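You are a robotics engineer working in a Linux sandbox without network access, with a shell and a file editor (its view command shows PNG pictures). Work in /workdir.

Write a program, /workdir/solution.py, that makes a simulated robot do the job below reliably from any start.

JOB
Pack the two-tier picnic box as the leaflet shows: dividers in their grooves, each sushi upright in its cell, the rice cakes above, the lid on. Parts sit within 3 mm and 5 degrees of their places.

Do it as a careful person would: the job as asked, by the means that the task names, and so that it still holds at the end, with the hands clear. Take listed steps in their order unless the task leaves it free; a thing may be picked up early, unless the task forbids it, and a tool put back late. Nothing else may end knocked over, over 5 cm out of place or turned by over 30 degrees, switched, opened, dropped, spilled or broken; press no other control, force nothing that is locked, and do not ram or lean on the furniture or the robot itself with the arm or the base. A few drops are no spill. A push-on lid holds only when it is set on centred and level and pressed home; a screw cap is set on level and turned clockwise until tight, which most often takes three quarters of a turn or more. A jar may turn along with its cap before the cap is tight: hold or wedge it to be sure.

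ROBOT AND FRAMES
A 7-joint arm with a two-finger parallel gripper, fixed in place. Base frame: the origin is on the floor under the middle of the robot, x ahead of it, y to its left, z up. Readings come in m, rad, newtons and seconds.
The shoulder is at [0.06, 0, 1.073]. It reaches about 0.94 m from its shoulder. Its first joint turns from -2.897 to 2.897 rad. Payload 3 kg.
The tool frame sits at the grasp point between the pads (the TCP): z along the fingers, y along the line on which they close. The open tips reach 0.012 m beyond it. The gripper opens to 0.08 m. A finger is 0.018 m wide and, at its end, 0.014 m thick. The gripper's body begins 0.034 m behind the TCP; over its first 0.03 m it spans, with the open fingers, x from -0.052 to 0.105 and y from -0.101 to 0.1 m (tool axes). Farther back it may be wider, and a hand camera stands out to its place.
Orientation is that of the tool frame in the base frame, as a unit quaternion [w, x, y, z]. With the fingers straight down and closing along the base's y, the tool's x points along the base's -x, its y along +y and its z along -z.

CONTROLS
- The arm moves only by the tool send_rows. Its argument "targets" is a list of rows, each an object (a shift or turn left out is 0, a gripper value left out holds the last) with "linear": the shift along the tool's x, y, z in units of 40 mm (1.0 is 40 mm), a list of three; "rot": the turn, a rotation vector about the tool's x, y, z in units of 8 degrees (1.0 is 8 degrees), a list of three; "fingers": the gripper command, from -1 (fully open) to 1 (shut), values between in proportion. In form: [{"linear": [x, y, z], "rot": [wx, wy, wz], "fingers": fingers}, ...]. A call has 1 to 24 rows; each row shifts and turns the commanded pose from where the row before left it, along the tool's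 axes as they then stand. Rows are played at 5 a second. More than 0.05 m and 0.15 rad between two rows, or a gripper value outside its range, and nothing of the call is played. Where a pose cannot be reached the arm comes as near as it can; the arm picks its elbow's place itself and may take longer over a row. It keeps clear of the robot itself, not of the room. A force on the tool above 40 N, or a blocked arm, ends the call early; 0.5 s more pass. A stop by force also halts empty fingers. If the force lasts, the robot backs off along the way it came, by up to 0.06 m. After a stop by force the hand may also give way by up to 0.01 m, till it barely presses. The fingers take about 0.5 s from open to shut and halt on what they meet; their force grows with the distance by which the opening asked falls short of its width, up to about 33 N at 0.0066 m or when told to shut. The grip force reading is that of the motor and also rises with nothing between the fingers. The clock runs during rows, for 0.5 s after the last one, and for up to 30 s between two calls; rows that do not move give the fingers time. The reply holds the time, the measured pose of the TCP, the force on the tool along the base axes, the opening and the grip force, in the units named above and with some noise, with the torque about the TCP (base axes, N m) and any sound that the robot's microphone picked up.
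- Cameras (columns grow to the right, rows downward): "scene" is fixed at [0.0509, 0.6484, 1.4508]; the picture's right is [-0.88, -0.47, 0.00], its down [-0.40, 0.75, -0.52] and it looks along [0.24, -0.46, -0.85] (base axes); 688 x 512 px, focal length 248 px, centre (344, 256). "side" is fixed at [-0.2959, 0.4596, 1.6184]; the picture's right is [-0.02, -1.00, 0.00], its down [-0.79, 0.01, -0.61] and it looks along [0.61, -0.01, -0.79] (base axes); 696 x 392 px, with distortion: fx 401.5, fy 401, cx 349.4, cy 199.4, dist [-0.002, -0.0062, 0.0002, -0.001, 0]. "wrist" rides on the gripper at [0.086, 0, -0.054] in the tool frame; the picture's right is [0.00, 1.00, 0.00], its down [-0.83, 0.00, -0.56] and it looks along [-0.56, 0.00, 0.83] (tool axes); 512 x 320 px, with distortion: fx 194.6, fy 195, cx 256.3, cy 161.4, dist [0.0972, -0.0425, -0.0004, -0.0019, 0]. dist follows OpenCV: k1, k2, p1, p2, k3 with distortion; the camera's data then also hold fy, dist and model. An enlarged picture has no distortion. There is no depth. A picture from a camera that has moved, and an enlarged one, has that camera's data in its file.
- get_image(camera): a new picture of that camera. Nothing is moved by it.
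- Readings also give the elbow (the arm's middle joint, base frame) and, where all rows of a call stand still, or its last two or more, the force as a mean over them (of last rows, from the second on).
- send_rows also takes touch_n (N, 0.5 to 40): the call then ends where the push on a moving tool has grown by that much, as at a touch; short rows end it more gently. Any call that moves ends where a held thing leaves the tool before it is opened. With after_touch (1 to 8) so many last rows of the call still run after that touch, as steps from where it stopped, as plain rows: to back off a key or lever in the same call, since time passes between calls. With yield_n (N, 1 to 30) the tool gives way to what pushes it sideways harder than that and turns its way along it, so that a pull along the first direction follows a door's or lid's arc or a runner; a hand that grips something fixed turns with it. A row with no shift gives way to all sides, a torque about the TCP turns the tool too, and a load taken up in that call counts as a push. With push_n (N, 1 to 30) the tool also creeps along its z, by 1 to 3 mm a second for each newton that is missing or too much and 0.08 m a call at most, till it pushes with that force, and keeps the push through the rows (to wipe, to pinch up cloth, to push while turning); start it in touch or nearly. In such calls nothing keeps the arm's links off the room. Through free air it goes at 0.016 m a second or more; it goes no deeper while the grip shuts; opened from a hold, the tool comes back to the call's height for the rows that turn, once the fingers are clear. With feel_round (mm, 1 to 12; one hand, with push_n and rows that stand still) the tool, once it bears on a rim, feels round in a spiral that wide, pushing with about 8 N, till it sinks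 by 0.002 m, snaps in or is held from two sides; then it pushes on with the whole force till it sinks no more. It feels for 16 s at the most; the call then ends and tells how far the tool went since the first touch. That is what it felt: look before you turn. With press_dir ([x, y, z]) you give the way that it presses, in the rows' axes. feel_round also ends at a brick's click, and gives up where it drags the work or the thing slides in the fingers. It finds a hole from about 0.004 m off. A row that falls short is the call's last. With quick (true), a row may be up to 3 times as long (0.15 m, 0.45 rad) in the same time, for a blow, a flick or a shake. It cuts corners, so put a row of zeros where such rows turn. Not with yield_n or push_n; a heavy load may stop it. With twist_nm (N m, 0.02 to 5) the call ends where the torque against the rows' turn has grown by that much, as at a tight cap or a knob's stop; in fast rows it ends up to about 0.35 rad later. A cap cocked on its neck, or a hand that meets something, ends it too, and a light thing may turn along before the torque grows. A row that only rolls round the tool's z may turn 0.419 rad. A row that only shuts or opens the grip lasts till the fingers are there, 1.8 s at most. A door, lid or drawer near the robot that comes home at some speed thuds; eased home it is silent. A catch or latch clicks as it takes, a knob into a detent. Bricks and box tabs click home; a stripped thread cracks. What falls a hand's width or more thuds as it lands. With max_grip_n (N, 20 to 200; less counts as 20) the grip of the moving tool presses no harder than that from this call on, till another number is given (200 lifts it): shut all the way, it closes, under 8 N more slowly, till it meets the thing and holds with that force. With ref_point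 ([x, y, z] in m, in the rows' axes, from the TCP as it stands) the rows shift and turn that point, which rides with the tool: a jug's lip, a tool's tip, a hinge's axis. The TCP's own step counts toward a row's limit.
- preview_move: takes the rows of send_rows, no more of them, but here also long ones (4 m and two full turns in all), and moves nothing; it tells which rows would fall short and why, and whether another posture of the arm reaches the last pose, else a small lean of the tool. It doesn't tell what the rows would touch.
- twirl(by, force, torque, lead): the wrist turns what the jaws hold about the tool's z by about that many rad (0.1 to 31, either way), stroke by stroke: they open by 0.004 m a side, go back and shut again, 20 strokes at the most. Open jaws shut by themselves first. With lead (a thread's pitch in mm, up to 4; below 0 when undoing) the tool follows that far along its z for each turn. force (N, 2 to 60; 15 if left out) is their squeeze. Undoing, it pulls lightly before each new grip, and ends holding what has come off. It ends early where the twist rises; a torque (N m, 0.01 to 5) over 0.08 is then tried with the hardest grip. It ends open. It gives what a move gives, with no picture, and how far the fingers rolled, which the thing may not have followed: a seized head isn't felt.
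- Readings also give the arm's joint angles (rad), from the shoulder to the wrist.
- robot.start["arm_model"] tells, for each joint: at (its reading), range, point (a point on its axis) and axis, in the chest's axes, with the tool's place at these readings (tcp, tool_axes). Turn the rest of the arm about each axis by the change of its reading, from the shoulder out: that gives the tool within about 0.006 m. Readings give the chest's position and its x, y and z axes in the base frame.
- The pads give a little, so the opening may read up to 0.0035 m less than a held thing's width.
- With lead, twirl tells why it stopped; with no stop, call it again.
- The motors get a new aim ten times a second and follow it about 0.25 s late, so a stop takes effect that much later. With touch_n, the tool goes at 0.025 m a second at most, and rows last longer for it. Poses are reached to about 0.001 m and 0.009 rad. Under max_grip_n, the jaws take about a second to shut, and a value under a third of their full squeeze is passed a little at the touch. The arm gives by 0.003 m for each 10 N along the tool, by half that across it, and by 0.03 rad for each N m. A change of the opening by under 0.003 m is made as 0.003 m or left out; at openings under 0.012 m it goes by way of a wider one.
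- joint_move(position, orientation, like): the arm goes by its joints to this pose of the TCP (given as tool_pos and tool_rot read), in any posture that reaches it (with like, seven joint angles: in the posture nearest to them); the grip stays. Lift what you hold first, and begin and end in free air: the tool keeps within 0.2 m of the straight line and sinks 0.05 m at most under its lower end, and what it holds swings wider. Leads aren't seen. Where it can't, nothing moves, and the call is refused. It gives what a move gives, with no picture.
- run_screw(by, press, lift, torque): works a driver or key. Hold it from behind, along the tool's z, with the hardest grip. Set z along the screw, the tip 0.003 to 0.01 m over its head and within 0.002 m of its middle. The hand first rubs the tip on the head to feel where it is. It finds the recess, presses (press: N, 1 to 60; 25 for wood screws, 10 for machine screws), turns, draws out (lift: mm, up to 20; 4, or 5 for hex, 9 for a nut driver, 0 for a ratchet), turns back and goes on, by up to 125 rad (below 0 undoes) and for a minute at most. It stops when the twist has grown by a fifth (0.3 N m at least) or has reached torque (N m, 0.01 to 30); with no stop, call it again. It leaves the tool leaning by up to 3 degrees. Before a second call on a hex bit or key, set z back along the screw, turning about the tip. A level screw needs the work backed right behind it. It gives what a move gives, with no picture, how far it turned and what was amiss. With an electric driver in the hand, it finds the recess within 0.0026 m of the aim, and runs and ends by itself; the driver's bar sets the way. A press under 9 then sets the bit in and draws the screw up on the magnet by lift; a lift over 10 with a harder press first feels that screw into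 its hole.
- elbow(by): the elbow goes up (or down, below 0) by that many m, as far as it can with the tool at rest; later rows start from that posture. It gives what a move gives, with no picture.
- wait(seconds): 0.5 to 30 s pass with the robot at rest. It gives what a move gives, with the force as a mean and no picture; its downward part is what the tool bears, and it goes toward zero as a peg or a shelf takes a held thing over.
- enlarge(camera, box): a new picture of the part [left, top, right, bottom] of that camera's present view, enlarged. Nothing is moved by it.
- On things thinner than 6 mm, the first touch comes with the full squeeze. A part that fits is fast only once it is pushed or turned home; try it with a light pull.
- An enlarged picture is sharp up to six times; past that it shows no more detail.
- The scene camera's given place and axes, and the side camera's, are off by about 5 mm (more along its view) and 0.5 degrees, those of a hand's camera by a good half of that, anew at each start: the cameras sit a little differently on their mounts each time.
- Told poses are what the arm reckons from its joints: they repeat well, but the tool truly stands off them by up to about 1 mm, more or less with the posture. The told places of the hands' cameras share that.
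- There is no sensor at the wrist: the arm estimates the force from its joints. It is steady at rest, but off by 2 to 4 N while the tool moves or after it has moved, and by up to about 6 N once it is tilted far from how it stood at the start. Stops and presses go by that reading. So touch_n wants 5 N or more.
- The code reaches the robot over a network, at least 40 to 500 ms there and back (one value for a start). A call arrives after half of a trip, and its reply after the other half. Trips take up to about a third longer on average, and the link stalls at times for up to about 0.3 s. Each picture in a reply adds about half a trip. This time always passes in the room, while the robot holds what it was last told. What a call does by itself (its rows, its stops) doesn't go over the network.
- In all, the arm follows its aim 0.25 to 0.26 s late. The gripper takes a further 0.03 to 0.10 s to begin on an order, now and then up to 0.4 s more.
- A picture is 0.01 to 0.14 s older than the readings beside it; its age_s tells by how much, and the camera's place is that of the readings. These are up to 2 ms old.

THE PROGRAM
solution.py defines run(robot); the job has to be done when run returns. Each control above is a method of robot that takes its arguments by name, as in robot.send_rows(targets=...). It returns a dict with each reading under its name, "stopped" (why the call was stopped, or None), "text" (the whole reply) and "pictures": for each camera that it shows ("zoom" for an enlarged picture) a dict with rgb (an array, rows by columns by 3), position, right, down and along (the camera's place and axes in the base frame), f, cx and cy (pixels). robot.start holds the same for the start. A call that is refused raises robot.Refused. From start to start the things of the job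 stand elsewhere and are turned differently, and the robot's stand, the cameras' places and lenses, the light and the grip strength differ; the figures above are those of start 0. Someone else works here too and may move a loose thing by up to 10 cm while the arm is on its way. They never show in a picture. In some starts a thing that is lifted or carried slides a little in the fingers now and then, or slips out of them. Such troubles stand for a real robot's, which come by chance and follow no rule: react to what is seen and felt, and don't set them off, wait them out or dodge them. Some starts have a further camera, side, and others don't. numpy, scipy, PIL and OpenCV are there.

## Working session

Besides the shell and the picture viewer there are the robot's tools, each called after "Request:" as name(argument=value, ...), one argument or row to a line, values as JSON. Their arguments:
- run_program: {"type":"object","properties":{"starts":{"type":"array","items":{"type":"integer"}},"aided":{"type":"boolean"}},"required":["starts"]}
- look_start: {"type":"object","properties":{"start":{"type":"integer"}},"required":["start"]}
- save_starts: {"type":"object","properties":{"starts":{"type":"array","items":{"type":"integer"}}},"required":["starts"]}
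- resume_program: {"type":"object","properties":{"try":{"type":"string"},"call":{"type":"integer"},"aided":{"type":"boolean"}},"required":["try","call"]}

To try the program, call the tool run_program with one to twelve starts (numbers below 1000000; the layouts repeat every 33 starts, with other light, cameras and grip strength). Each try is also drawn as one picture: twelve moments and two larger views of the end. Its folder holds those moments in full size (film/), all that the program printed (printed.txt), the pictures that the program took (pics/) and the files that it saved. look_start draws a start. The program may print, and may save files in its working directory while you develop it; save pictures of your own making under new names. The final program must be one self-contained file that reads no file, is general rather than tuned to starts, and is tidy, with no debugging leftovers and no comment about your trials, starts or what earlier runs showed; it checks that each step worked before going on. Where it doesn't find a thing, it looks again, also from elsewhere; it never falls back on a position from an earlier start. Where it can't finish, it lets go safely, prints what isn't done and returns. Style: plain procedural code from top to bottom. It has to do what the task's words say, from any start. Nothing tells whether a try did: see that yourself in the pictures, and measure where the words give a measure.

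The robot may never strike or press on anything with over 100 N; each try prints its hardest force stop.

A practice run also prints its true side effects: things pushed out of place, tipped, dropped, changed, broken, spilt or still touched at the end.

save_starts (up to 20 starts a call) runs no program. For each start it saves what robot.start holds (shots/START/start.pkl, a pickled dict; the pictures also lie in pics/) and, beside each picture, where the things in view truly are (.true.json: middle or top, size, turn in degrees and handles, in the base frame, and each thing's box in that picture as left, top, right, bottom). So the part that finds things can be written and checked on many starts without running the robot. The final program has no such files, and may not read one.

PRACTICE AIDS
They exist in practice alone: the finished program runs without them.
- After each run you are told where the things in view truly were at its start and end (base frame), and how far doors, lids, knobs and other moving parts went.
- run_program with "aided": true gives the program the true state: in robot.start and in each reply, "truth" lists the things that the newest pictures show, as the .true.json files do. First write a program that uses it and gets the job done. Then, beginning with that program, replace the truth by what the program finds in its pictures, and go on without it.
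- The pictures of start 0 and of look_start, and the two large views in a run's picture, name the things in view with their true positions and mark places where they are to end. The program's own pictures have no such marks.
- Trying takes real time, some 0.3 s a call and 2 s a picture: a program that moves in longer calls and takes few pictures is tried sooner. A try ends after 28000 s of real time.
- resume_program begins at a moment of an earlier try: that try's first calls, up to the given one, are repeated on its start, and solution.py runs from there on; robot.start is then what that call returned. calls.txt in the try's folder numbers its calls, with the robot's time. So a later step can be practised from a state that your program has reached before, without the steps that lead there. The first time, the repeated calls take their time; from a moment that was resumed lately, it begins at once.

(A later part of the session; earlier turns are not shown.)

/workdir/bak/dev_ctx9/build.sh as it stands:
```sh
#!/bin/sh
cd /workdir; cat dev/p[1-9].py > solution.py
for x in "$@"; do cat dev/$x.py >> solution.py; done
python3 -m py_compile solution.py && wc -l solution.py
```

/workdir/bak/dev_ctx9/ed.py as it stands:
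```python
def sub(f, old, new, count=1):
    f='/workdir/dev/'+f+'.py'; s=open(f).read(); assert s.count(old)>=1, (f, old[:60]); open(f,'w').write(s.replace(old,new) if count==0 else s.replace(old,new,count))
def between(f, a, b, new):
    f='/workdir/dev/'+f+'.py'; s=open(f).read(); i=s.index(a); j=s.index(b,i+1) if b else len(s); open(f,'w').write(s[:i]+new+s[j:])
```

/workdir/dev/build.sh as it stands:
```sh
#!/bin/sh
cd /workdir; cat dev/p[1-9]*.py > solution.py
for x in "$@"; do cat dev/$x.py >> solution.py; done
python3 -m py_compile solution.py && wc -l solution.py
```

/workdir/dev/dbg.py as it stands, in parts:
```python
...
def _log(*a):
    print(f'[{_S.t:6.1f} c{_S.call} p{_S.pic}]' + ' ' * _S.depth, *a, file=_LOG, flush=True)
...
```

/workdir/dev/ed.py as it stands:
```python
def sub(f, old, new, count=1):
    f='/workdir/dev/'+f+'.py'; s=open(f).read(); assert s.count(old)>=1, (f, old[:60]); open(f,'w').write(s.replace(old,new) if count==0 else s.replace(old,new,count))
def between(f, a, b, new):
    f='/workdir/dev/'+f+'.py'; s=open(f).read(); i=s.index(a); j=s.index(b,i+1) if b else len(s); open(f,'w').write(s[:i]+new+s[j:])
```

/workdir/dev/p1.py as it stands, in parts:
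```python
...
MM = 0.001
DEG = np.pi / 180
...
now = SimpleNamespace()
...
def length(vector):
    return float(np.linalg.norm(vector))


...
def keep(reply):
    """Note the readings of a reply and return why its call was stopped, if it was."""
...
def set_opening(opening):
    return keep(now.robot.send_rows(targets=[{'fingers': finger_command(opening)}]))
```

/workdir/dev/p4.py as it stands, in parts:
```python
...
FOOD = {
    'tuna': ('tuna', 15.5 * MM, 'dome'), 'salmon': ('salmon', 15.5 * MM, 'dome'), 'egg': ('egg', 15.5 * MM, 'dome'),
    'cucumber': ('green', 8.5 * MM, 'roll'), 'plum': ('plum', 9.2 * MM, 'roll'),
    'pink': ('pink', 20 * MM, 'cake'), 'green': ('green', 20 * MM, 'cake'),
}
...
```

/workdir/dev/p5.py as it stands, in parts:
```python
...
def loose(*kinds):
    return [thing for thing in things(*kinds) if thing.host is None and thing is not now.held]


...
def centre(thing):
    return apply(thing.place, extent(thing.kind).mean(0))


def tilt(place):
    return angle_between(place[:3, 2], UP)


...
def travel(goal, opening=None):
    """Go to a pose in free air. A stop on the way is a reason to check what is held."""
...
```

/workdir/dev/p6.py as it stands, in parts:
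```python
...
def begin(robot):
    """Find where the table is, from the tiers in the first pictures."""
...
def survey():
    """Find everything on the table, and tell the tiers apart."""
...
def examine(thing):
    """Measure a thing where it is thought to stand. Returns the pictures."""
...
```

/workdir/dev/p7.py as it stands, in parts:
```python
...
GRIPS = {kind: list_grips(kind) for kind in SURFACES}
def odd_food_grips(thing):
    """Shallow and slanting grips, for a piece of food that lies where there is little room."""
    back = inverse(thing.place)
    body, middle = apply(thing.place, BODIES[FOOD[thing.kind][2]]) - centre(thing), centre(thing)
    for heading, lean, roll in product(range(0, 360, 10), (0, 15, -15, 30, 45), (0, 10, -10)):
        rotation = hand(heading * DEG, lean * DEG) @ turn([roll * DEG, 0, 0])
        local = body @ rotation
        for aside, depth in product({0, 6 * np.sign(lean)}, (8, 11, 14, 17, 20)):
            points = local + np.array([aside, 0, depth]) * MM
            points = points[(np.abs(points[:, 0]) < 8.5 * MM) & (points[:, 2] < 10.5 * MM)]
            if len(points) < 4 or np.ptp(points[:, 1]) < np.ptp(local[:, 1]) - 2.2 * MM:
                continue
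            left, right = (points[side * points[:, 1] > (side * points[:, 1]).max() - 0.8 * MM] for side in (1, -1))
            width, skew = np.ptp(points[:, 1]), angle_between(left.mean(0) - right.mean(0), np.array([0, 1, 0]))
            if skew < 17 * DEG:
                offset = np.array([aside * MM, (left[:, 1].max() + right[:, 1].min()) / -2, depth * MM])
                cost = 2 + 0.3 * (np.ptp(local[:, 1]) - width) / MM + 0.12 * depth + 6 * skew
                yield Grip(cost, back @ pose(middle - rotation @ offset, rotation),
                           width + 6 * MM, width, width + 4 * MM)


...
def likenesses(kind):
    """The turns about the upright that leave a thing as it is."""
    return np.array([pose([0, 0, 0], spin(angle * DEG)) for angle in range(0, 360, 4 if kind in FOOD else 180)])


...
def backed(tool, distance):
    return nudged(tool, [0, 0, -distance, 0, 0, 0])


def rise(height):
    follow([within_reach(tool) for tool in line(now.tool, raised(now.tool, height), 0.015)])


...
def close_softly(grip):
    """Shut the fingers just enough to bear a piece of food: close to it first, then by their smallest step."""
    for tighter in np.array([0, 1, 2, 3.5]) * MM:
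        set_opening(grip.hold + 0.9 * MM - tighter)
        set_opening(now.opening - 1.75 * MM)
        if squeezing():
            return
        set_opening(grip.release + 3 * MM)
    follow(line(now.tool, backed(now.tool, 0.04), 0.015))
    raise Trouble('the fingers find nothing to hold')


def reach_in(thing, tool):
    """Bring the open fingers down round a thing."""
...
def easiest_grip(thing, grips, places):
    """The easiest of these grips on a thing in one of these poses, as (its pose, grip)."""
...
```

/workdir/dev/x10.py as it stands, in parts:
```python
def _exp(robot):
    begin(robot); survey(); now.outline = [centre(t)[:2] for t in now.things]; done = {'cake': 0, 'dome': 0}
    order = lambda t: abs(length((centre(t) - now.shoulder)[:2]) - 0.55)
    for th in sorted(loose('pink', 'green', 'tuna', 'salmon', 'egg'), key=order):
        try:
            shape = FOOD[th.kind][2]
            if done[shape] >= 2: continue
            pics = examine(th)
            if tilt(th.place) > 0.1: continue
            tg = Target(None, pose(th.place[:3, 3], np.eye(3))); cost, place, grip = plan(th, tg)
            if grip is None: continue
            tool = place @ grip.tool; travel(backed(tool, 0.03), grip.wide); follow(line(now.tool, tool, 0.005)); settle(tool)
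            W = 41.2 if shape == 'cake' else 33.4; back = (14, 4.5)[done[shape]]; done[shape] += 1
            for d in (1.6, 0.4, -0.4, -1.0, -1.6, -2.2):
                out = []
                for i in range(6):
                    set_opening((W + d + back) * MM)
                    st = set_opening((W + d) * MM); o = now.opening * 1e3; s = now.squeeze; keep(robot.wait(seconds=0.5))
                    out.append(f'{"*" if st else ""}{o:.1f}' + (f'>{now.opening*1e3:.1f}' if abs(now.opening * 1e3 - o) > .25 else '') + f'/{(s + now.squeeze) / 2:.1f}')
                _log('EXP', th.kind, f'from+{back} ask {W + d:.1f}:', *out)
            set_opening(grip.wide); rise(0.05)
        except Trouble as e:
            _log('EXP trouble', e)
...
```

```bash
cd /workdir; cat > dev/x17.py <<'E'

def _exp(robot):
    now.packed, now.outline, now.held = {}, None, None
    begin(robot); survey(); out = []; n = 0
    def go(a):
        t = _S.t; s = set_opening(a); return (round(a * 1e3, 2), round(now.opening * 1e3, 1), round(now.squeeze, 1), round(_S.t - t, 1), 'L' if s else '')
    for d in (1.6, 1.65, 1.7, 1.75, 1.8, 1.85, 1.9): go(0.048); a = go(0.036); _log('FREE', d, a[1], go((36 - d) * MM)[1])
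    for thing in sorted(loose(*FOOD), key=lambda t: length(centre(t) - now.shoulder))[:7]:
        try:
            pictures = examine(thing)
            if tilt(thing.place) > 10 * DEG: continue
            place, grip = easiest_grip(thing, GRIPS[thing.kind], thing.place @ likenesses(thing.kind))
            if grip is None or grip.cost > 0.5: continue
            travel(backed(place @ grip.tool, 0.04), grip.wide); reach_in(thing, place @ grip.tool)
            first, step = ((1.1, 2.1), (1.1, 2.1), (0.6, 2.0))[n % 3]; n += 1
            for k in range(5):
                a = go(grip.hold + first * MM); b = go(now.opening - step * MM); w = []
                for _ in range(3): keep(robot.wait(seconds=0.5)); w.append((round(now.opening * 1e3, 1), round(now.squeeze, 1)))
                c = go(grip.release); go(grip.wide)
                _log('CLOSE', thing.kind, first, a, b, w, c)
            rise(0.05)
        except Trouble as e: _log('T', e)
_run = _exp
E
dev/build.sh dbg x17
```

```text
2442 solution.py
```

Request:
run_program(
  starts=[67,81,84,72],
  aided=true,
)

```text
start 67: the program ran to its end; ended at 423 s after 316 calls; force stops 0; side effects: none; picture: runs/042_start67/film.png
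truly, at the start (base frame, m): lower tier middle [0.548, 0.336, 0.767], turned -45.0 degrees; upper tier middle [0.775, 0.144, 0.765], turned -36.0 degrees; picnic box lid middle [0.39, 0.513, 0.754], turned -45.0 degrees; long notched divider middle [0.463, 0.25, 0.756], turned -45.0 degrees; long notched divider middle [0.443, 0.23, 0.756], turned -45.0 degrees; short notched divider middle [0.423, 0.211, 0.756], turned -45.0 degrees; short notched divider middle [0.403, 0.191, 0.756], turned -45.0 degrees; plain divider middle [0.383, 0.171, 0.756], turned -45.0 degrees; salmon sushi middle [0.279, 0.244, 0.754], turned -139.0 degrees; salmon sushi middle [0.134, 0.621, 0.754], turned -92.0 degrees; tuna sushi middle [0.083, 0.433, 0.754], turned 29.0 degrees; tuna sushi middle [0.236, 0.482, 0.764], turned 151.0 degrees; egg sushi middle [0.06, 0.545, 0.754], turned -128.0 degrees; egg sushi middle [0.325, 0.29, 0.764], turned 148.0 degrees; cucumber roll middle [0.243, 0.655, 0.753], turned 113.0 degrees; cucumber roll middle [0.145, 0.407, 0.759], turned -17.0 degrees
truly, at the end (base frame, m): lower tier middle [0.548, 0.336, 0.767], turned -45.0 degrees; upper tier middle [0.775, 0.144, 0.765], turned -36.0 degrees; picnic box lid middle [0.39, 0.513, 0.754], turned -45.0 degrees; long notched divider middle [0.463, 0.25, 0.756], turned -45.0 degrees; long notched divider middle [0.443, 0.23, 0.756], turned -45.0 degrees; short notched divider middle [0.423, 0.211, 0.756], turned -45.0 degrees; short notched divider middle [0.403, 0.191, 0.756], turned -45.0 degrees; plain divider middle [0.383, 0.171, 0.756], turned -45.0 degrees; salmon sushi middle [0.28, 0.243, 0.754], turned -139.0 degrees; salmon sushi middle [0.134, 0.621, 0.754], turned -92.0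 degrees; tuna sushi middle [0.084, 0.433, 0.754], turned 30.0 degrees; tuna sushi middle [0.236, 0.482, 0.764], turned 151.0 degrees; egg sushi middle [0.06, 0.545, 0.754], turned -128.0 degrees; egg sushi middle [0.326, 0.289, 0.764], turned 148.0 degrees; cucumber roll middle [0.243, 0.655, 0.753], turned 113.0 degrees; cucumber roll middle [0.145, 0.407, 0.759], turned -17.0 degrees

start 81: the program ran to its end; ended at 389 s after 266 calls; force stops 0; side effects: none; picture: runs/042_start81/film.png
truly, at the start (base frame, m): lower tier middle [0.69, 0.336, 0.767], turned -45.0 degrees; upper tier middle [0.913, 0.162, 0.765], turned -39.0 degrees; picnic box lid middle [0.539, 0.541, 0.754], turned -138.0 degrees; long notched divider middle [0.605, 0.249, 0.756], turned -45.0 degrees; long notched divider middle [0.584, 0.23, 0.756], turned -45.0 degrees; short notched divider middle [0.564, 0.211, 0.756], turned -45.0 degrees; short notched divider middle [0.545, 0.191, 0.756], turned -45.0 degrees; plain divider middle [0.525, 0.171, 0.756], turned -45.0 degrees; salmon sushi middle [0.443, 0.414, 0.764], turned -172.0 degrees; salmon sushi middle [0.335, 0.589, 0.754], turned 105.0 degrees; tuna sushi middle [0.446, 0.328, 0.764], turned 122.0 degrees; tuna sushi middle [0.62, 0.111, 0.754], turned -43.0 degrees; egg sushi middle [0.262, 0.508, 0.758], turned 6.0 degrees; egg sushi middle [0.335, 0.423, 0.764], turned -62.0 degrees; cucumber roll middle [0.452, 0.643, 0.753], turned -103.0 degrees; cucumber roll middle [0.431, 0.256, 0.758], turned -124.0 degrees
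truly, at the end (base frame, m): lower tier middle [0.69, 0.336, 0.767], turned -45.0 degrees; upper tier middle [0.913, 0.162, 0.765], turned -39.0 degrees; picnic box lid middle [0.539, 0.541, 0.754], turned -138.0 degrees; long notched divider middle [0.605, 0.249, 0.756], turned -45.0 degrees; long notched divider middle [0.584, 0.23, 0.756], turned -45.0 degrees; short notched divider middle [0.564, 0.211, 0.756], turned -45.0 degrees; short notched divider middle [0.545, 0.191, 0.756], turned -45.0 degrees; plain divider middle [0.525, 0.171, 0.756], turned -45.0 degrees; salmon sushi middle [0.444, 0.413, 0.764], turned -172.0 degrees; salmon sushi middle [0.335, 0.589, 0.754], turned 105.0 degrees; tuna sushi middle [0.446, 0.327, 0.764], turned 122.0 degrees; tuna sushi middle [0.619, 0.11, 0.754], turned -44.0 degrees; egg sushi middle [0.262, 0.508, 0.758], turned 7.0 degrees; egg sushi middle [0.335, 0.423, 0.764], turned -62.0 degrees; cucumber roll middle [0.452, 0.643, 0.753], turned -103.0 degrees; cucumber roll middle [0.43, 0.256, 0.758], turned -124.0 degrees

start 84: the program ran to its end; ended at 414 s after 342 calls; force stops 0; side effects: none; picture: runs/042_start84/film.png
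truly, at the start (base frame, m): lower tier middle [0.693, 0.408, 0.767], turned -54.0 degrees; upper tier middle [0.853, 0.219, 0.765], turned -56.0 degrees; picnic box lid middle [0.519, 0.568, 0.754], turned -120.0 degrees; long notched divider middle [0.569, 0.286, 0.756], turned -45.0 degrees; long notched divider middle [0.549, 0.266, 0.756], turned -45.0 degrees; short notched divider middle [0.529, 0.246, 0.756], turned -45.0 degrees; short notched divider middle [0.509, 0.226, 0.756], turned -45.0 degrees; plain divider middle [0.489, 0.206, 0.756], turned -45.0 degrees; salmon sushi middle [0.196, 0.492, 0.758], turned 137.0 degrees; salmon sushi middle [0.33, 0.344, 0.754], turned 141.0 degrees; tuna sushi middle [0.33, 0.464, 0.764], turned 39.0 degrees; tuna sushi middle [0.409, 0.316, 0.764], turned 80.0 degrees; egg sushi middle [0.227, 0.424, 0.754], turned 161.0 degrees; egg sushi middle [0.598, 0.314, 0.756], turned 60.0 degrees; cucumber roll middle [0.448, 0.37, 0.763], turned -58.0 degrees; cucumber roll middle [0.332, 0.694, 0.753], turned -93.0 degrees
truly, at the end (base frame, m): lower tier middle [0.693, 0.408, 0.767], turned -54.0 degrees; upper tier middle [0.853, 0.219, 0.765], turned -56.0 degrees; picnic box lid middle [0.519, 0.568, 0.754], turned -120.0 degrees; long notched divider middle [0.569, 0.286, 0.756], turned -45.0 degrees; long notched divider middle [0.549, 0.266, 0.756], turned -45.0 degrees; short notched divider middle [0.529, 0.246, 0.756], turned -45.0 degrees; short notched divider middle [0.509, 0.226, 0.756], turned -45.0 degrees; plain divider middle [0.489, 0.206, 0.756], turned -45.0 degrees; salmon sushi middle [0.196, 0.493, 0.757], turned 137.0 degrees; salmon sushi middle [0.329, 0.345, 0.754], turned 141.0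 degrees; tuna sushi middle [0.33, 0.465, 0.764], turned 39.0 degrees; tuna sushi middle [0.409, 0.317, 0.764], turned 79.0 degrees; egg sushi middle [0.227, 0.424, 0.754], turned 161.0 degrees; egg sushi middle [0.598, 0.314, 0.756], turned 60.0 degrees; cucumber roll middle [0.448, 0.371, 0.763], turned -58.0 degrees; cucumber roll middle [0.332, 0.694, 0.753], turned -93.0 degrees

start 72: the program ran to its end; ended at 396 s after 331 calls; force stops 0; side effects: none; picture: runs/042_start72/film.png
truly, at the start (base frame, m): lower tier middle [0.643, 0.528, 0.767], turned 42.0 degrees; upper tier middle [0.778, 0.361, 0.765], turned -137.0 degrees; picnic box lid middle [0.457, 0.679, 0.754], turned -46.0 degrees; long notched divider middle [0.533, 0.392, 0.756], turned -45.0 degrees; long notched divider middle [0.513, 0.372, 0.756], turned -45.0 degrees; short notched divider middle [0.494, 0.352, 0.756], turned -45.0 degrees; short notched divider middle [0.474, 0.332, 0.756], turned -45.0 degrees; plain divider middle [0.454, 0.312, 0.756], turned -45.0 degrees; salmon sushi middle [0.287, 0.64, 0.764], turned -163.0 degrees; salmon sushi middle [0.199, 0.534, 0.754], turned 75.0 degrees; tuna sushi middle [0.349, 0.562, 0.764], turned -109.0 degrees; tuna sushi middle [0.402, 0.465, 0.764], turned -1.0 degrees; egg sushi middle [0.134, 0.652, 0.754], turned 31.0 degrees; egg sushi middle [0.369, 0.812, 0.754], turned -77.0 degrees; cucumber roll middle [0.357, 0.405, 0.759], turned 14.0 degrees; cucumber roll middle [0.253, 0.795, 0.753], turned 109.0 degrees
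truly, at the end (base frame, m): lower tier middle [0.643, 0.528, 0.767], turned 42.0 degrees; upper tier middle [0.778, 0.361, 0.765], turned -137.0 degrees; picnic box lid middle [0.457, 0.679, 0.754], turned -46.0 degrees; long notched divider middle [0.533, 0.392, 0.756], turned -45.0 degrees; long notched divider middle [0.513, 0.372, 0.756], turned -45.0 degrees; short notched divider middle [0.494, 0.352, 0.756], turned -45.0 degrees; short notched divider middle [0.474, 0.332, 0.756], turned -45.0 degrees; plain divider middle [0.454, 0.312, 0.756], turned -45.0 degrees; salmon sushi middle [0.287, 0.64, 0.764], turned -163.0 degrees; salmon sushi middle [0.199, 0.534, 0.754], turned 75.0 degrees; tuna sushi middle [0.349, 0.562, 0.764], turned -109.0 degrees; tuna sushi middle [0.402, 0.465, 0.764], turned -1.0 degrees; egg sushi middle [0.134, 0.652, 0.754], turned 31.0 degrees; egg sushi middle [0.369, 0.812, 0.754], turned -77.0 degrees; cucumber roll middle [0.356, 0.405, 0.759], turned 14.0 degrees; cucumber roll middle [0.253, 0.795, 0.753], turned 109.0 degrees
```

```bash
cd /workdir; cat > tmp/t52.py <<'E'
import sys,re,ast
for s in sys.argv[1:]:
    print(s); fr=''
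    for l in open(f'runs/{s}/log.txt'):
        if 'FREE' in l: fr+=' | '+l.split('FREE')[1].strip()
        if 'CLOSE' in l:
            k,f,rest=l.split('CLOSE ')[1].split(' ',2); rest=re.sub(r'np.float64\((.*?)\)',r'\1',rest)
            a,b,w,c=ast.literal_eval(re.sub(r'([\)\]]) ([\(\[])',r'\1,\2',rest.strip()))
            key=(k,f)
            if fr: print(fr); fr=''; n=0
            if n%5==0: print(f'\n {k[:3]} {f} a{a[1]}>{b[0]:.1f}:',end='')
            n+=1; print(f"  {a[4]}{b[4]}{b[1]}/{sum(x[1] for x in w)/3:.1f}{'*' if b[3]>1.5 else ''}{c[4].lower()}",end='')
    print()
E
python3 tmp/t52.py 042_start67 042_start81 042_start84 042_start72
```

```text
042_start67
 | 1.6 36.0 36.0 | 1.65 36.0 36.0 | 1.7 36.0 36.0 | 1.75 36.0 36.0 | 1.8 36.0 32.9 | 1.85 36.0 32.9 | 1.9 36.0 32.9

 sal 1.1 a34.9>32.8:  32.2/0.4  L31.7/1.0  32.0/0.8  32.0/0.4  32.2/1.0
 egg 1.1 a34.9>32.8:  32.2/0.9  L31.7/0.8  L32.0/0.8  32.2/0.8  32.6/0.5
 tun 0.6 a34.0>32.0:  L31.5/0.9  L31.9/0.8  32.0/0.9  L31.5/0.8  L31.9/0.8
 tun 1.1 a34.7>32.6:  32.0/0.9  32.2/0.8  L31.7/1.1  32.0/0.9  32.2/0.9
 pin 1.1 a43.9>41.8:  L41.4/0.8  L41.8/0.6  41.8/0.4  42.1/0.6  L41.4/0.7
042_start81
 | 1.6 36.0 36.0 | 1.65 36.0 36.0 | 1.7 36.0 36.0 | 1.75 36.0 36.0 | 1.8 36.0 33.1 | 1.85 36.0 33.1 | 1.9 36.0 33.1

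 plu 1.1 a34.9>32.8:  32.0/0.9  32.4/0.6  31.7/1.0  32.0/0.6  32.0/0.7
 tun 1.1 a34.9>32.8:  32.0/0.6  L31.7/0.9  L32.0/0.5  32.0/1.0  32.4/1.2
 sal 0.6 a33.8>31.8:  L31.3/1.2  31.7/0.8  L32.0/0.9  L31.3/1.1*  31.7/1.1
 tun 1.1 a34.6>32.5:  L32.0/0.8  32.0/0.9  32.4/0.5  31.7/1.2  32.0/1.0
042_start84
 | 1.6 36.0 36.0 | 1.65 36.0 36.0 | 1.7 36.0 36.0 | 1.75 36.0 36.0 | 1.8 36.0 33.0 | 1.85 36.0 33.0 | 1.9 36.0 33.0

 sal 1.1 a34.8>32.7:  32.0/0.6  32.1/0.7  32.3/0.4  31.5/0.8  31.7/0.8
 egg 1.1 a34.7>32.6:  31.9/0.6  32.0/0.2  32.2/0.5  32.3/0.5  31.5/0.9
 tun 0.6 a34.5>32.5:  31.8/0.8  L31.2/1.2  L31.4/1.1  31.7/0.8  31.9/0.9
 tun 1.1 a34.9>32.8:  32.0/0.8  32.2/0.7  32.3/0.5  31.6/0.7  31.8/0.9
 cuc 1.1 a34.8>32.7:  32.0/0.9  32.1/0.5  32.3/0.6  31.5/1.0  31.7/0.9
 plu 0.6 a34.7>32.7:  31.9/0.5  31.2/1.1  31.4/0.9  31.6/1.3  31.9/0.7
042_start72
 | 1.6 36.0 36.0 | 1.65 36.0 36.0 | 1.7 36.0 36.0 | 1.75 36.0 36.0 | 1.8 36.0 33.0 | 1.85 36.0 33.0 | 1.9 36.0 33.0

 plu 1.1 a34.5>32.4:  31.8/0.7  32.0/0.3  32.0/0.4  32.3/0.7  31.5/1.1
 sal 1.1 a34.5>32.4:  31.8/0.7  32.0/0.8  32.3/0.6  32.5/0.9  31.8/1.0
 tun 0.6 a34.8>32.8:  32.0/0.6  L32.5/0.1  31.5/0.1  31.8/0.6  31.0/0.8
 pin 1.1 a44.0>41.9:  L39.3/0.5  41.5/0.8  41.8/0.9  42.0/0.6  L41.3/1.2
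 tun 1.1 a35.0>32.9:  32.3/0.5  32.5/0.3  L31.5/0.8  31.8/1.0  32.0/0.5
```

```bash
cd /workdir; python3 - <<'E'
import sys; sys.path.insert(0,'dev')
from ed import *
sub('p7',"""    for tighter in np.array([0, 1, 2, 3.5]) * MM:
        set_opening(grip.hold + 0.9 * MM - tighter)
        set_opening(now.opening - 1.75 * MM)""","""    for tighter in np.arange(5) * MM:
        set_opening(grip.hold + 1.1 * MM - tighter)
        set_opening(now.opening - 2.1 * MM)""")
sub('p7',"width + 6 * MM, width, width + 4 * MM)","width + 6 * MM, width + 1.2 * MM, width + 4 * MM)")
sub('p7',"set_opening(grip.release + 3 * MM)","set_opening(grip.wide)")
E
F() { sed 's/the force on the tool changed by as much as was asked; the commanded pose now lies on the r//; s/the commanded pose is now the measured one//' | grep -v -E "advance TROUBLE|pack TROUBLE|POSTURE" | cut -c1-165; }
awk '/pack ====.*tuna/{f=1} f' runs/041_start66/log.txt | F | sed -n 14,50p; echo ...77;  awk '/pack ====.*tuna/{f=1} f' runs/041_start77/log.txt | F | grep -v "STOP\|fit pick" | sed -n 38,78p
```

```text
[ 317.0 c179 p58]    fit_food -> tuna 0.95 [218.4 458.8 739.2] y0.0 t0.0 ERR[ 1.4 -0.2 -0.7] tilt0 (0.1s)
[ 317.0 c179 p58]   plan -> 5.5 lean 6 at [ 4.8  0.  21.5] worldlean 6 (1.2s)
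[ 320.6 c181 p59]    fit pick tuna share 1.00 d[ 0. -0.  0.] r[0. 0. 0.] ERR[ 1.4 -0.2 -0.7] tilt0
[ 320.6 c181 p59]    fit pick tuna share 0.96 d[ 0. -0. -0.] r[-0.  0. -0.] ERR[ 1.5 -0.2 -0.8] tilt0
[ 328.9 c187 p59]    pick TROUBLE the fingers meet something beside the tuna piece
[ 328.9 c187 p59]  pack ==================== ('tuna', 'lower', -60, -52, 8, 0)
[ 339.6 c194 p62]    fit_food -> tuna 0.95 [218.3 458.7 739.2] y-0.0 t0.0 ERR[ 1.3 -0.3 -0.7] tilt0 (0.1s)
[ 339.6 c194 p62]   plan -> 5.5 lean 6 at [-4.8  0.  21.5] worldlean 6 (1.2s)
[ 342.7 c196 p63]    fit pick tuna share 1.00 d[0. 0. 0.] r[-0.  0. -0.] ERR[ 1.3 -0.3 -0.7] tilt0
[ 342.7 c196 p63]    fit pick tuna share 0.95 d[ 0.   0.1 -0. ] r[ 0.  0. -0.] ERR[ 1.4 -0.4 -0.7] tilt0
[ 351.0 c202 p63]    pick TROUBLE the fingers meet something beside the tuna piece
[ 351.0 c202 p63]  pack ==================== ('tuna', 'lower', -60, -52, 8, 0)
[ 361.7 c209 p66]    fit_food -> tuna 0.95 [218.5 458.7 738.9] y0.0 t0.0 ERR[ 1.5 -0.3 -1. ] tilt0 (0.1s)
[ 361.7 c209 p66]   plan -> 5.5 lean 6 at [ 4.8  0.  21.5] worldlean 6 (1.2s)
[ 364.8 c211 p67]    fit pick tuna share 1.00 d[0. 0. 0.] r[-0.  0. -0.] ERR[ 1.5 -0.3 -1. ] tilt0
[ 364.8 c211 p67]    fit pick tuna share 0.96 d[0. 0. 0.] r[-0.  0. -0.] ERR[ 1.6 -0.2 -0.9] tilt0
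[ 372.9 c217 p67]    pick TROUBLE the fingers meet something beside the tuna piece
[ 372.9 c217 p67]  pack ==================== ('tuna', 'lower', -60, -52, 8, 0)
[ 383.6 c224 p70]    fit_food -> tuna 0.95 [218.4 458.6 739.3] y0.0 t0.0 ERR[ 1.4 -0.4 -0.6] tilt0 (0.1s)
[ 383.6 c224 p70]   plan -> 5.5 lean 6 at [-4.8  0.  21.5] worldlean 6 (1.1s)
[ 387.1 c226 p71]    fit pick tuna share 1.00 d[0. 0. 0.] r[-0.  0. -0.] ERR[ 1.4 -0.4 -0.6] tilt0
[ 387.1 c226 p71]    fit pick tuna share 0.95 d[0.  0.1 0. ] r[ 0.  0. -0.] ERR[ 1.4 -0.5 -0.6] tilt0
[ 397.6 c234 p71]    close_softly -> 31.9 1.8 (0.0s)
[ 399.3 c236 p72]    fit check_grip tuna share 0.81 d[ 1.   0.  -1.6] r[-0.   7.6  0. ] ERR[ 1.  -0.4 -3.1] tilt1
[ 399.3 c236 p72]   pick -> opening 31.9 squeeze 1.1 (0.1s)
[ 403.9 c238 p73]     fit unmoved lower share 1.00 d[ 0.1  0.5 -0. ] r[ 0.  -0.   0.1] ERR[ 1.8 -0.1 -0.9] tilt0 dyaw0.0
[ 403.9 c238 p73]    unmoved -> True (0.0s)
[ 403.9 c239 p74]    fit check_grip tuna share 0.87 d[ 1.3  0.1 -1.1] r[-0.   5.5  0. ] ERR[ 2.1 -0.4 -1.9] tilt1
[ 410.5 c243 p74]    let_go tuna rel lower [-60.4 -51.9  22.4] y-127.9 t0.3 F[3.2 1.2 0.2] open 31.9 sq 0.8
[ 416.9 c248 p75]    fit refit lower share 1.00 d[ 0.   0.8 -0. ] r[ 0.  0. -0.] ERR[ 1.9  0.1 -0.8] tilt0 dyaw-0.2
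[ 416.9 c249 p76]    fit inspect tuna share 0.80 d[-1.7 -1.3 -0. ] r[-0.  0. -0.] ERR[ 0.8  0.  -0.7] tilt0
[ 416.9 c249 p76]   inspect -> [-0.7 -2.  -0. ] y45.2 t0.0 share 0.80 (0.1s)
[ 416.9 c249 p76]   drag [2.3 1.1 0. ] 3.6
[ 431.8 c258 p77]    fit refit lower share 1.00 d[-0.1  0.   0. ] r[-0. -0.  0.] ERR[ 1.8  0.2 -0.8] tilt0 dyaw-0.1
[ 431.8 c259 p78]    fit inspect tuna share 0.83 d[-0.4  0.4 -0. ] r[-0.  0.  0.] ERR[ 1.3 -0.6 -0.7] tilt0
[ 431.8 c259 p78]   inspect -> [-0.5  0.  -0. ] y45.1 t0.0 share 0.83 (0.1s)
[ 431.8 c259 p78]  pack ==================== ('tuna', 'lower', 60, 52, 8, 0)
...77
[ 406.0 c265 p76]  pack ==================== ('tuna', 'lower', 60, 52, 8, 0)
[ 417.6 c272 p79]    fit_food -> tuna 0.95 [128.  668.7 741.3] y0.0 t0.0 ERR[-1.  -0.3  1.4] tilt0 (0.1s)
[ 417.6 c272 p79]   plan -> 5.5 lean 6 at [-4.8  0.  21.5] worldlean 6 (0.6s)
[ 438.3 c291 p80]    close_softly -> 32.3 1.3 (0.0s)
[ 439.9 c293 p81]    fit check_grip tuna share 0.93 d[ 0.2 -0.  -2.3] r[ 0.   3.2 -0. ] ERR[-0.3  0.5  0.1] tilt0
[ 439.9 c293 p81]   pick -> opening 32.3 squeeze 0.8 (0.1s)
[ 447.1 c296 p82]     fit unmoved lower share 1.00 d[1.6 0.6 0.1] r[-0.   0.  -0.1] ERR[-0.3 -0.4  0.6] tilt0 dyaw-0.1
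[ 447.1 c296 p82]    unmoved -> True (0.0s)
[ 447.1 c297 p83]    fit check_grip tuna share 0.00 d[0. 0. 0.] r[0. 0. 0.] ERR[116.6 -39.1  56.9] tilt180
[ 447.1 c297 p83]    drop_held tuna
[ 447.1 c297 p83]     drop_held TROUBLE the tuna piece is not in the fingers
[ 447.1 c297 p83]    set_down TROUBLE the tuna piece is not in the fingers
[ 460.4 c304 p86]   locate -> tuna 0.32 [585.8 504.3 773.5] y47.0 t81.5 ERR[-3.6  2.6 11.6] tilt180 (0.8s)
[ 468.5 c308 p88]   fit_food -> tuna 0.65 [580.5 510.1 779. ] y-0.5 t163.0 ERR[-1.6  1.9  1.6] tilt180 (0.8s)
[ 468.5 c308 p88]  seek -> tuna t163 tier[-53  -4  23] (2.0s)
[ 468.5 c308 p88]  landed -> False (0.0s)
[ 468.5 c308 p88]  restage 
[ 468.5 c308 p88]   easiest_grip -> None (0.9s)
[ 468.5 c308 p88]   easiest_grip -> None (0.9s)
[ 468.5 c308 p88]   nudge 
[ 468.5 c308 p88]    drag [0. 8. 0.] 3.6
[ 498.3 c322 p91]   locate -> tuna 0.47 [576.6 510.3 783.4] y-99.2 t169.6 ERR[ 0.1 -1.   5.5] tilt180 (0.7s)
[ 511.9 c327 p93]   fit_food -> tuna 0.56 [580.1 506.7 769.3] y7.2 t148.0 ERR[-1.4  2.7 -6.7] tilt180 (0.8s)
[ 511.9 c327 p93]  seek -> tuna t148 tier[-53  -3  15] (1.9s)
[ 511.9 c327 p93]  landed -> False (0.0s)
[ 511.9 c327 p93]  restage 
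[ 511.9 c327 p93]   easiest_grip -> None (0.7s)
[ 511.9 c327 p93]   easiest_grip -> None (0.8s)
[ 511.9 c327 p93]   nudge 
[ 511.9 c327 p93]    drag [0. 8. 0.] 3.6
[ 544.3 c341 p96]   locate -> tuna 0.51 [578.5 515.2 781.9] y-116.7 t172.5 ERR[-1.7 -0.2  3.9] tilt180 (0.8s)
[ 551.5 c345 p98]   fit_food -> tuna 0.66 [575.5 515.6 778.7] y-118.9 t159.5 ERR[-1.1  0.7  1.5] tilt180 (0.7s)
[ 551.5 c345 p98]  seek -> tuna t159 tier[-54   2  23] (1.8s)
[ 551.5 c345 p98]  landed -> False (0.0s)
[ 551.5 c345 p98]  restage 
[ 551.5 c345 p98]   easiest_grip -> None (0.9s)
[ 551.5 c345 p98]   easiest_grip -> None (0.9s)
[ 551.5 c345 p98]   nudge 
[ 551.5 c345 p98]    drag [-4.   6.9  0. ] 3.6
[ 577.9 c359 p101]   locate -> tuna 0.50 [579.3 514.7 783.4] y-15.5 t171.1 ERR[-1.2 -0.2  5.4] tilt180 (0.8s)
[ 585.5 c363 p103]   fit_food -> tuna 0.58 [582.8 516.6 777.1] y119.5 t168.0 ERR[-0.9  1.  -0.6] tilt180 (0.9s)
```

```bash
cd /workdir; cat > dev/lg.sh <<'E'
#!/bin/sh
# lg.sh RUN PATTERN BEFORE AFTER [NTH]
sed 's/the force on the tool changed by as much as was asked; the commanded pose now lies on the r//; s/the commanded pose is now the measured one//; s/stopped in row/row/' /workdir/runs/$1/log.txt | grep -v -E "advance TROUBLE|pack TROUBLE|POSTURE|restage TROUBLE|pick TROUBLE the .* not in the|drop_held TROUBLE|left the tool|unmoved ->" > /tmp/lg.txt
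n=$(grep -n -E "$2" /tmp/lg.txt | sed -n ${5:-1}p | cut -d: -f1)
sed -n "$((n-$3)),$((n+$4))p" /tmp/lg.txt | sed 's/^\[ *\([0-9]*\)\.[0-9] /[\1 /; s/ ([0-9.]*s)$//; s/   */ /g' | cut -c1-140
E
chmod +x dev/lg.sh; dev/lg.sh 041_start68 "drop_held cucumber" 9 16; echo; dev/lg.sh 041_start67 "drop_held cucumber" 3 22 3; echo; dev/lg.sh 041_start75 "does not sit right" 22 10
```

```text
[792 c423 p119] fit_food -> cucumber 0.95 [234. 758.8 739.8] y0.0 t0.0 ERR[ 0. -1.2 0.6] tilt0
[792 c423 p119] plan -> 2.6 lean 0 at [ 0. 0. 28.] worldlean 0
[794 c425 p120] fit pick cucumber share 0.97 d[0. 0. 0.] r[-0. 0. 0.] ERR[ 0. -1.2 0.6] tilt0
[794 c425 p120] fit pick cucumber share 0.86 d[0.1 0.2 0.1] r[-0. -0. 0.] ERR[ 0.1 -0.9 0.7] tilt0
[811 c436 p120] close_softly -> 32.8 0.5
[813 c438 p121] fit check_grip cucumber share 0.79 d[ 1.6 -0. -0.1] r[-0. -2.6 -0. ] ERR[ 1.6 0.1 -0.1] tilt0
[813 c438 p121] pick -> opening 32.8 squeeze 0.2
[821 c441 p122] fit unmoved lower share 1.00 d[0.5 0.9 0.2] r[-0. 0. -0.] ERR[ 0.6 -1.5 -0.2] tilt0 dyaw0.2
[821 c442 p123] fit check_grip cucumber share 0.12 d[-4.7 0. -7.1] r[-0. 13.9 0. ] ERR[ 98.6 -66.5 46.3] tilt0
[821 c442 p123] drop_held cucumber
[821 c442 p123] set_down TROUBLE the cucumber piece is not in the fingers
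[839 c449 p126] locate -> cucumber 0.02 [781.7 582.8 779.4] y-53.4 t122.5 
[859 c456 p129] locate -> cucumber 0.07 [578.8 568.7 804.3] y-20.8 t62.1 ERR[-3.6 54.1 47.8] tilt0
[870 c460 p131] fit_food -> cucumber 0.26 [576.5 528.3 862.6] y-27.4 t108.2 ERR[-8.3 33.9 95.3] tilt0
[870 c460 p131] locate -> cucumber 0.05 [739.2 495. 816.3] y-88.6 t120.7 
[888 c465 p133] fit_food -> cucumber 0.18 [735.9 522. 832.4] y79.2 t103.0 
[888 c465 p133] locate -> cucumber 0.03 [854. 483.3 777.1] y-17.2 t114.2 
[897 c469 p135] fit_food -> cucumber 0.72 [866. 502.3 778.4] y-109.9 t138.0 
[897 c469 p135] seek -> cucumber t138 table z27
[897 c469 p135] landed -> False
[897 c469 p135] restage 
[897 c469 p135] easiest_grip -> None
[897 c469 p135] easiest_grip -> None
[897 c469 p135] nudge 
[897 c469 p135] drag [-10. -17.3 0. ] 3.6
[897 c469 p135] drag TROUBLE the fingers do not get at the cucumber piece

[1009 c695 p161] pick -> opening 30.4 squeeze 0.5
[1016 c698 p162] fit unmoved lower share 1.00 d[ 0.7 1.5 -0.2] r[-0. -0. -0.3] ERR[ 1.7 -0.5 0.4] tilt0 dyaw-0.5
[1016 c699 p163] fit check_grip cucumber share 0.11 d[-3.4 0. -5.6] r[ 0. 8.5 -0. ] ERR[ 85.3 -85. 51.2] tilt0
[1016 c699 p163] drop_held cucumber
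[1016 c699 p163] set_down TROUBLE the cucumber piece is not in the fingers
[1028 c705 p166] locate -> cucumber 0.01 [726.1 207.5 766.1] y-78.1 t113.6 
[1046 c712 p169] locate -> cucumber 0.01 [472.2 341.6 774.8] y-112.4 t167.2 ERR[-35.4 -37.4 -1.7] tilt0
[1059 c718 p172] locate -> cucumber 0.15 [231. 204.6 779.2] y-36.1 t177.4 
[1071 c723 p174] fit_food -> cucumber 0.14 [239.6 193.2 772.6] y66.1 t91.9 
[1071 c723 p174] locate -> cucumber 0.14 [776.6 388.4 779.3] y-81.6 t131.0 
[1079 c727 p176] fit_food -> cucumber 0.72 [761.3 379.9 835.4] y-7.1 t147.3 
[1079 c727 p176] seek -> cucumber t147 table z81
[1079 c727 p176] landed -> False
[1079 c727 p176] restage 
[1079 c727 p176] easiest_grip -> 0.5 hold 33.6 lean 96 at [ 8. 0. 19.2] world lean 51 at [751.1 366.3 823.6]
[1132 c770 p176] close_softly TROUBLE the fingers find nothing to hold
[1132 c770 p176] pick TROUBLE the fingers find nothing to hold
[1150 c777 p179] locate -> cucumber 0.07 [669.6 353.2 757.4] y139.0 t84.8 
[1160 c781 p181] fit_food -> cucumber 0.46 [668.6 349.3 776.1] y-102.7 t127.6 
[1160 c781 p181] locate -> cucumber 0.06 [640.3 384.2 758.9] y137.6 t82.7 ERR[122.5 -0.2 -2.4] tilt0
[1176 c787 p183] fit_food -> cucumber 0.46 [638.7 378.4 771. ] y-94.6 t118.4 ERR[123. -6.1 1.5] tilt0
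[1176 c787 p183] locate -> cucumber 0.06 [768. 396.4 768.5] y-124.7 t100.2 
[1188 c793 p186] locate -> cucumber 0.06 [767.8 391.3 761.8] y-46.7 t63.3 
[1197 c797 p188] fit_food -> cucumber 0.64 [734.7 386.1 825.1] y54.0 t90.4 
[1197 c797 p188] seek -> cucumber t90 table z82
[1197 c797 p188] landed -> False
sed: invalid option -- '2'
Usage: sed [OPTION]... {script-only-if-no-other-script} [input-file]...

  -n, --quiet, --silent
                 suppress automatic printing of pattern space
      --debug
                 annotate program execution
  -e script, --expression=script
                 add the script to the commands to be executed
  -f script-file, --file=script-file
                 add the contents of script-file to the commands to be executed
  --follow-symlinks
                 follow symlinks when processing in place
  -i[SUFFIX], --in-place[=SUFFIX]
                 edit files in place (makes backup if SUFFIX supplied)
  -l N, --line-length=N
                 specify the desired line-wrap length for the 'l' command
  --posix
                 disable all GNU extensions.
  -E, -r, --regexp-extended
                 use extended regular expressions in the script
                 (for portability use POSIX -E).
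  -s, --separate
                 consider files as separate rather than as a single,
                 continuous long stream.
      --sandbox
                 operate in sandbox mode (disable e/r/w commands).
  -u, --unbuffered
                 load minimal amounts of data from the input files and flush
                 the output buffers more often
  -z, --null-data
                 separate lines by NUL characters
      --help     display this help and exit
      --version  output version information and exit

If no -e, --expression, -f, or --file option is given, then the first
non-option argument is taken as the sed script to interpret.  All
remaining arguments are names of input files; if no input files are
specified, then the standard input is read.

GNU sed home page: <https://www.gnu.org/software/sed/>.
General help using GNU software: <https://www.gnu.org/gethelp/>.
```

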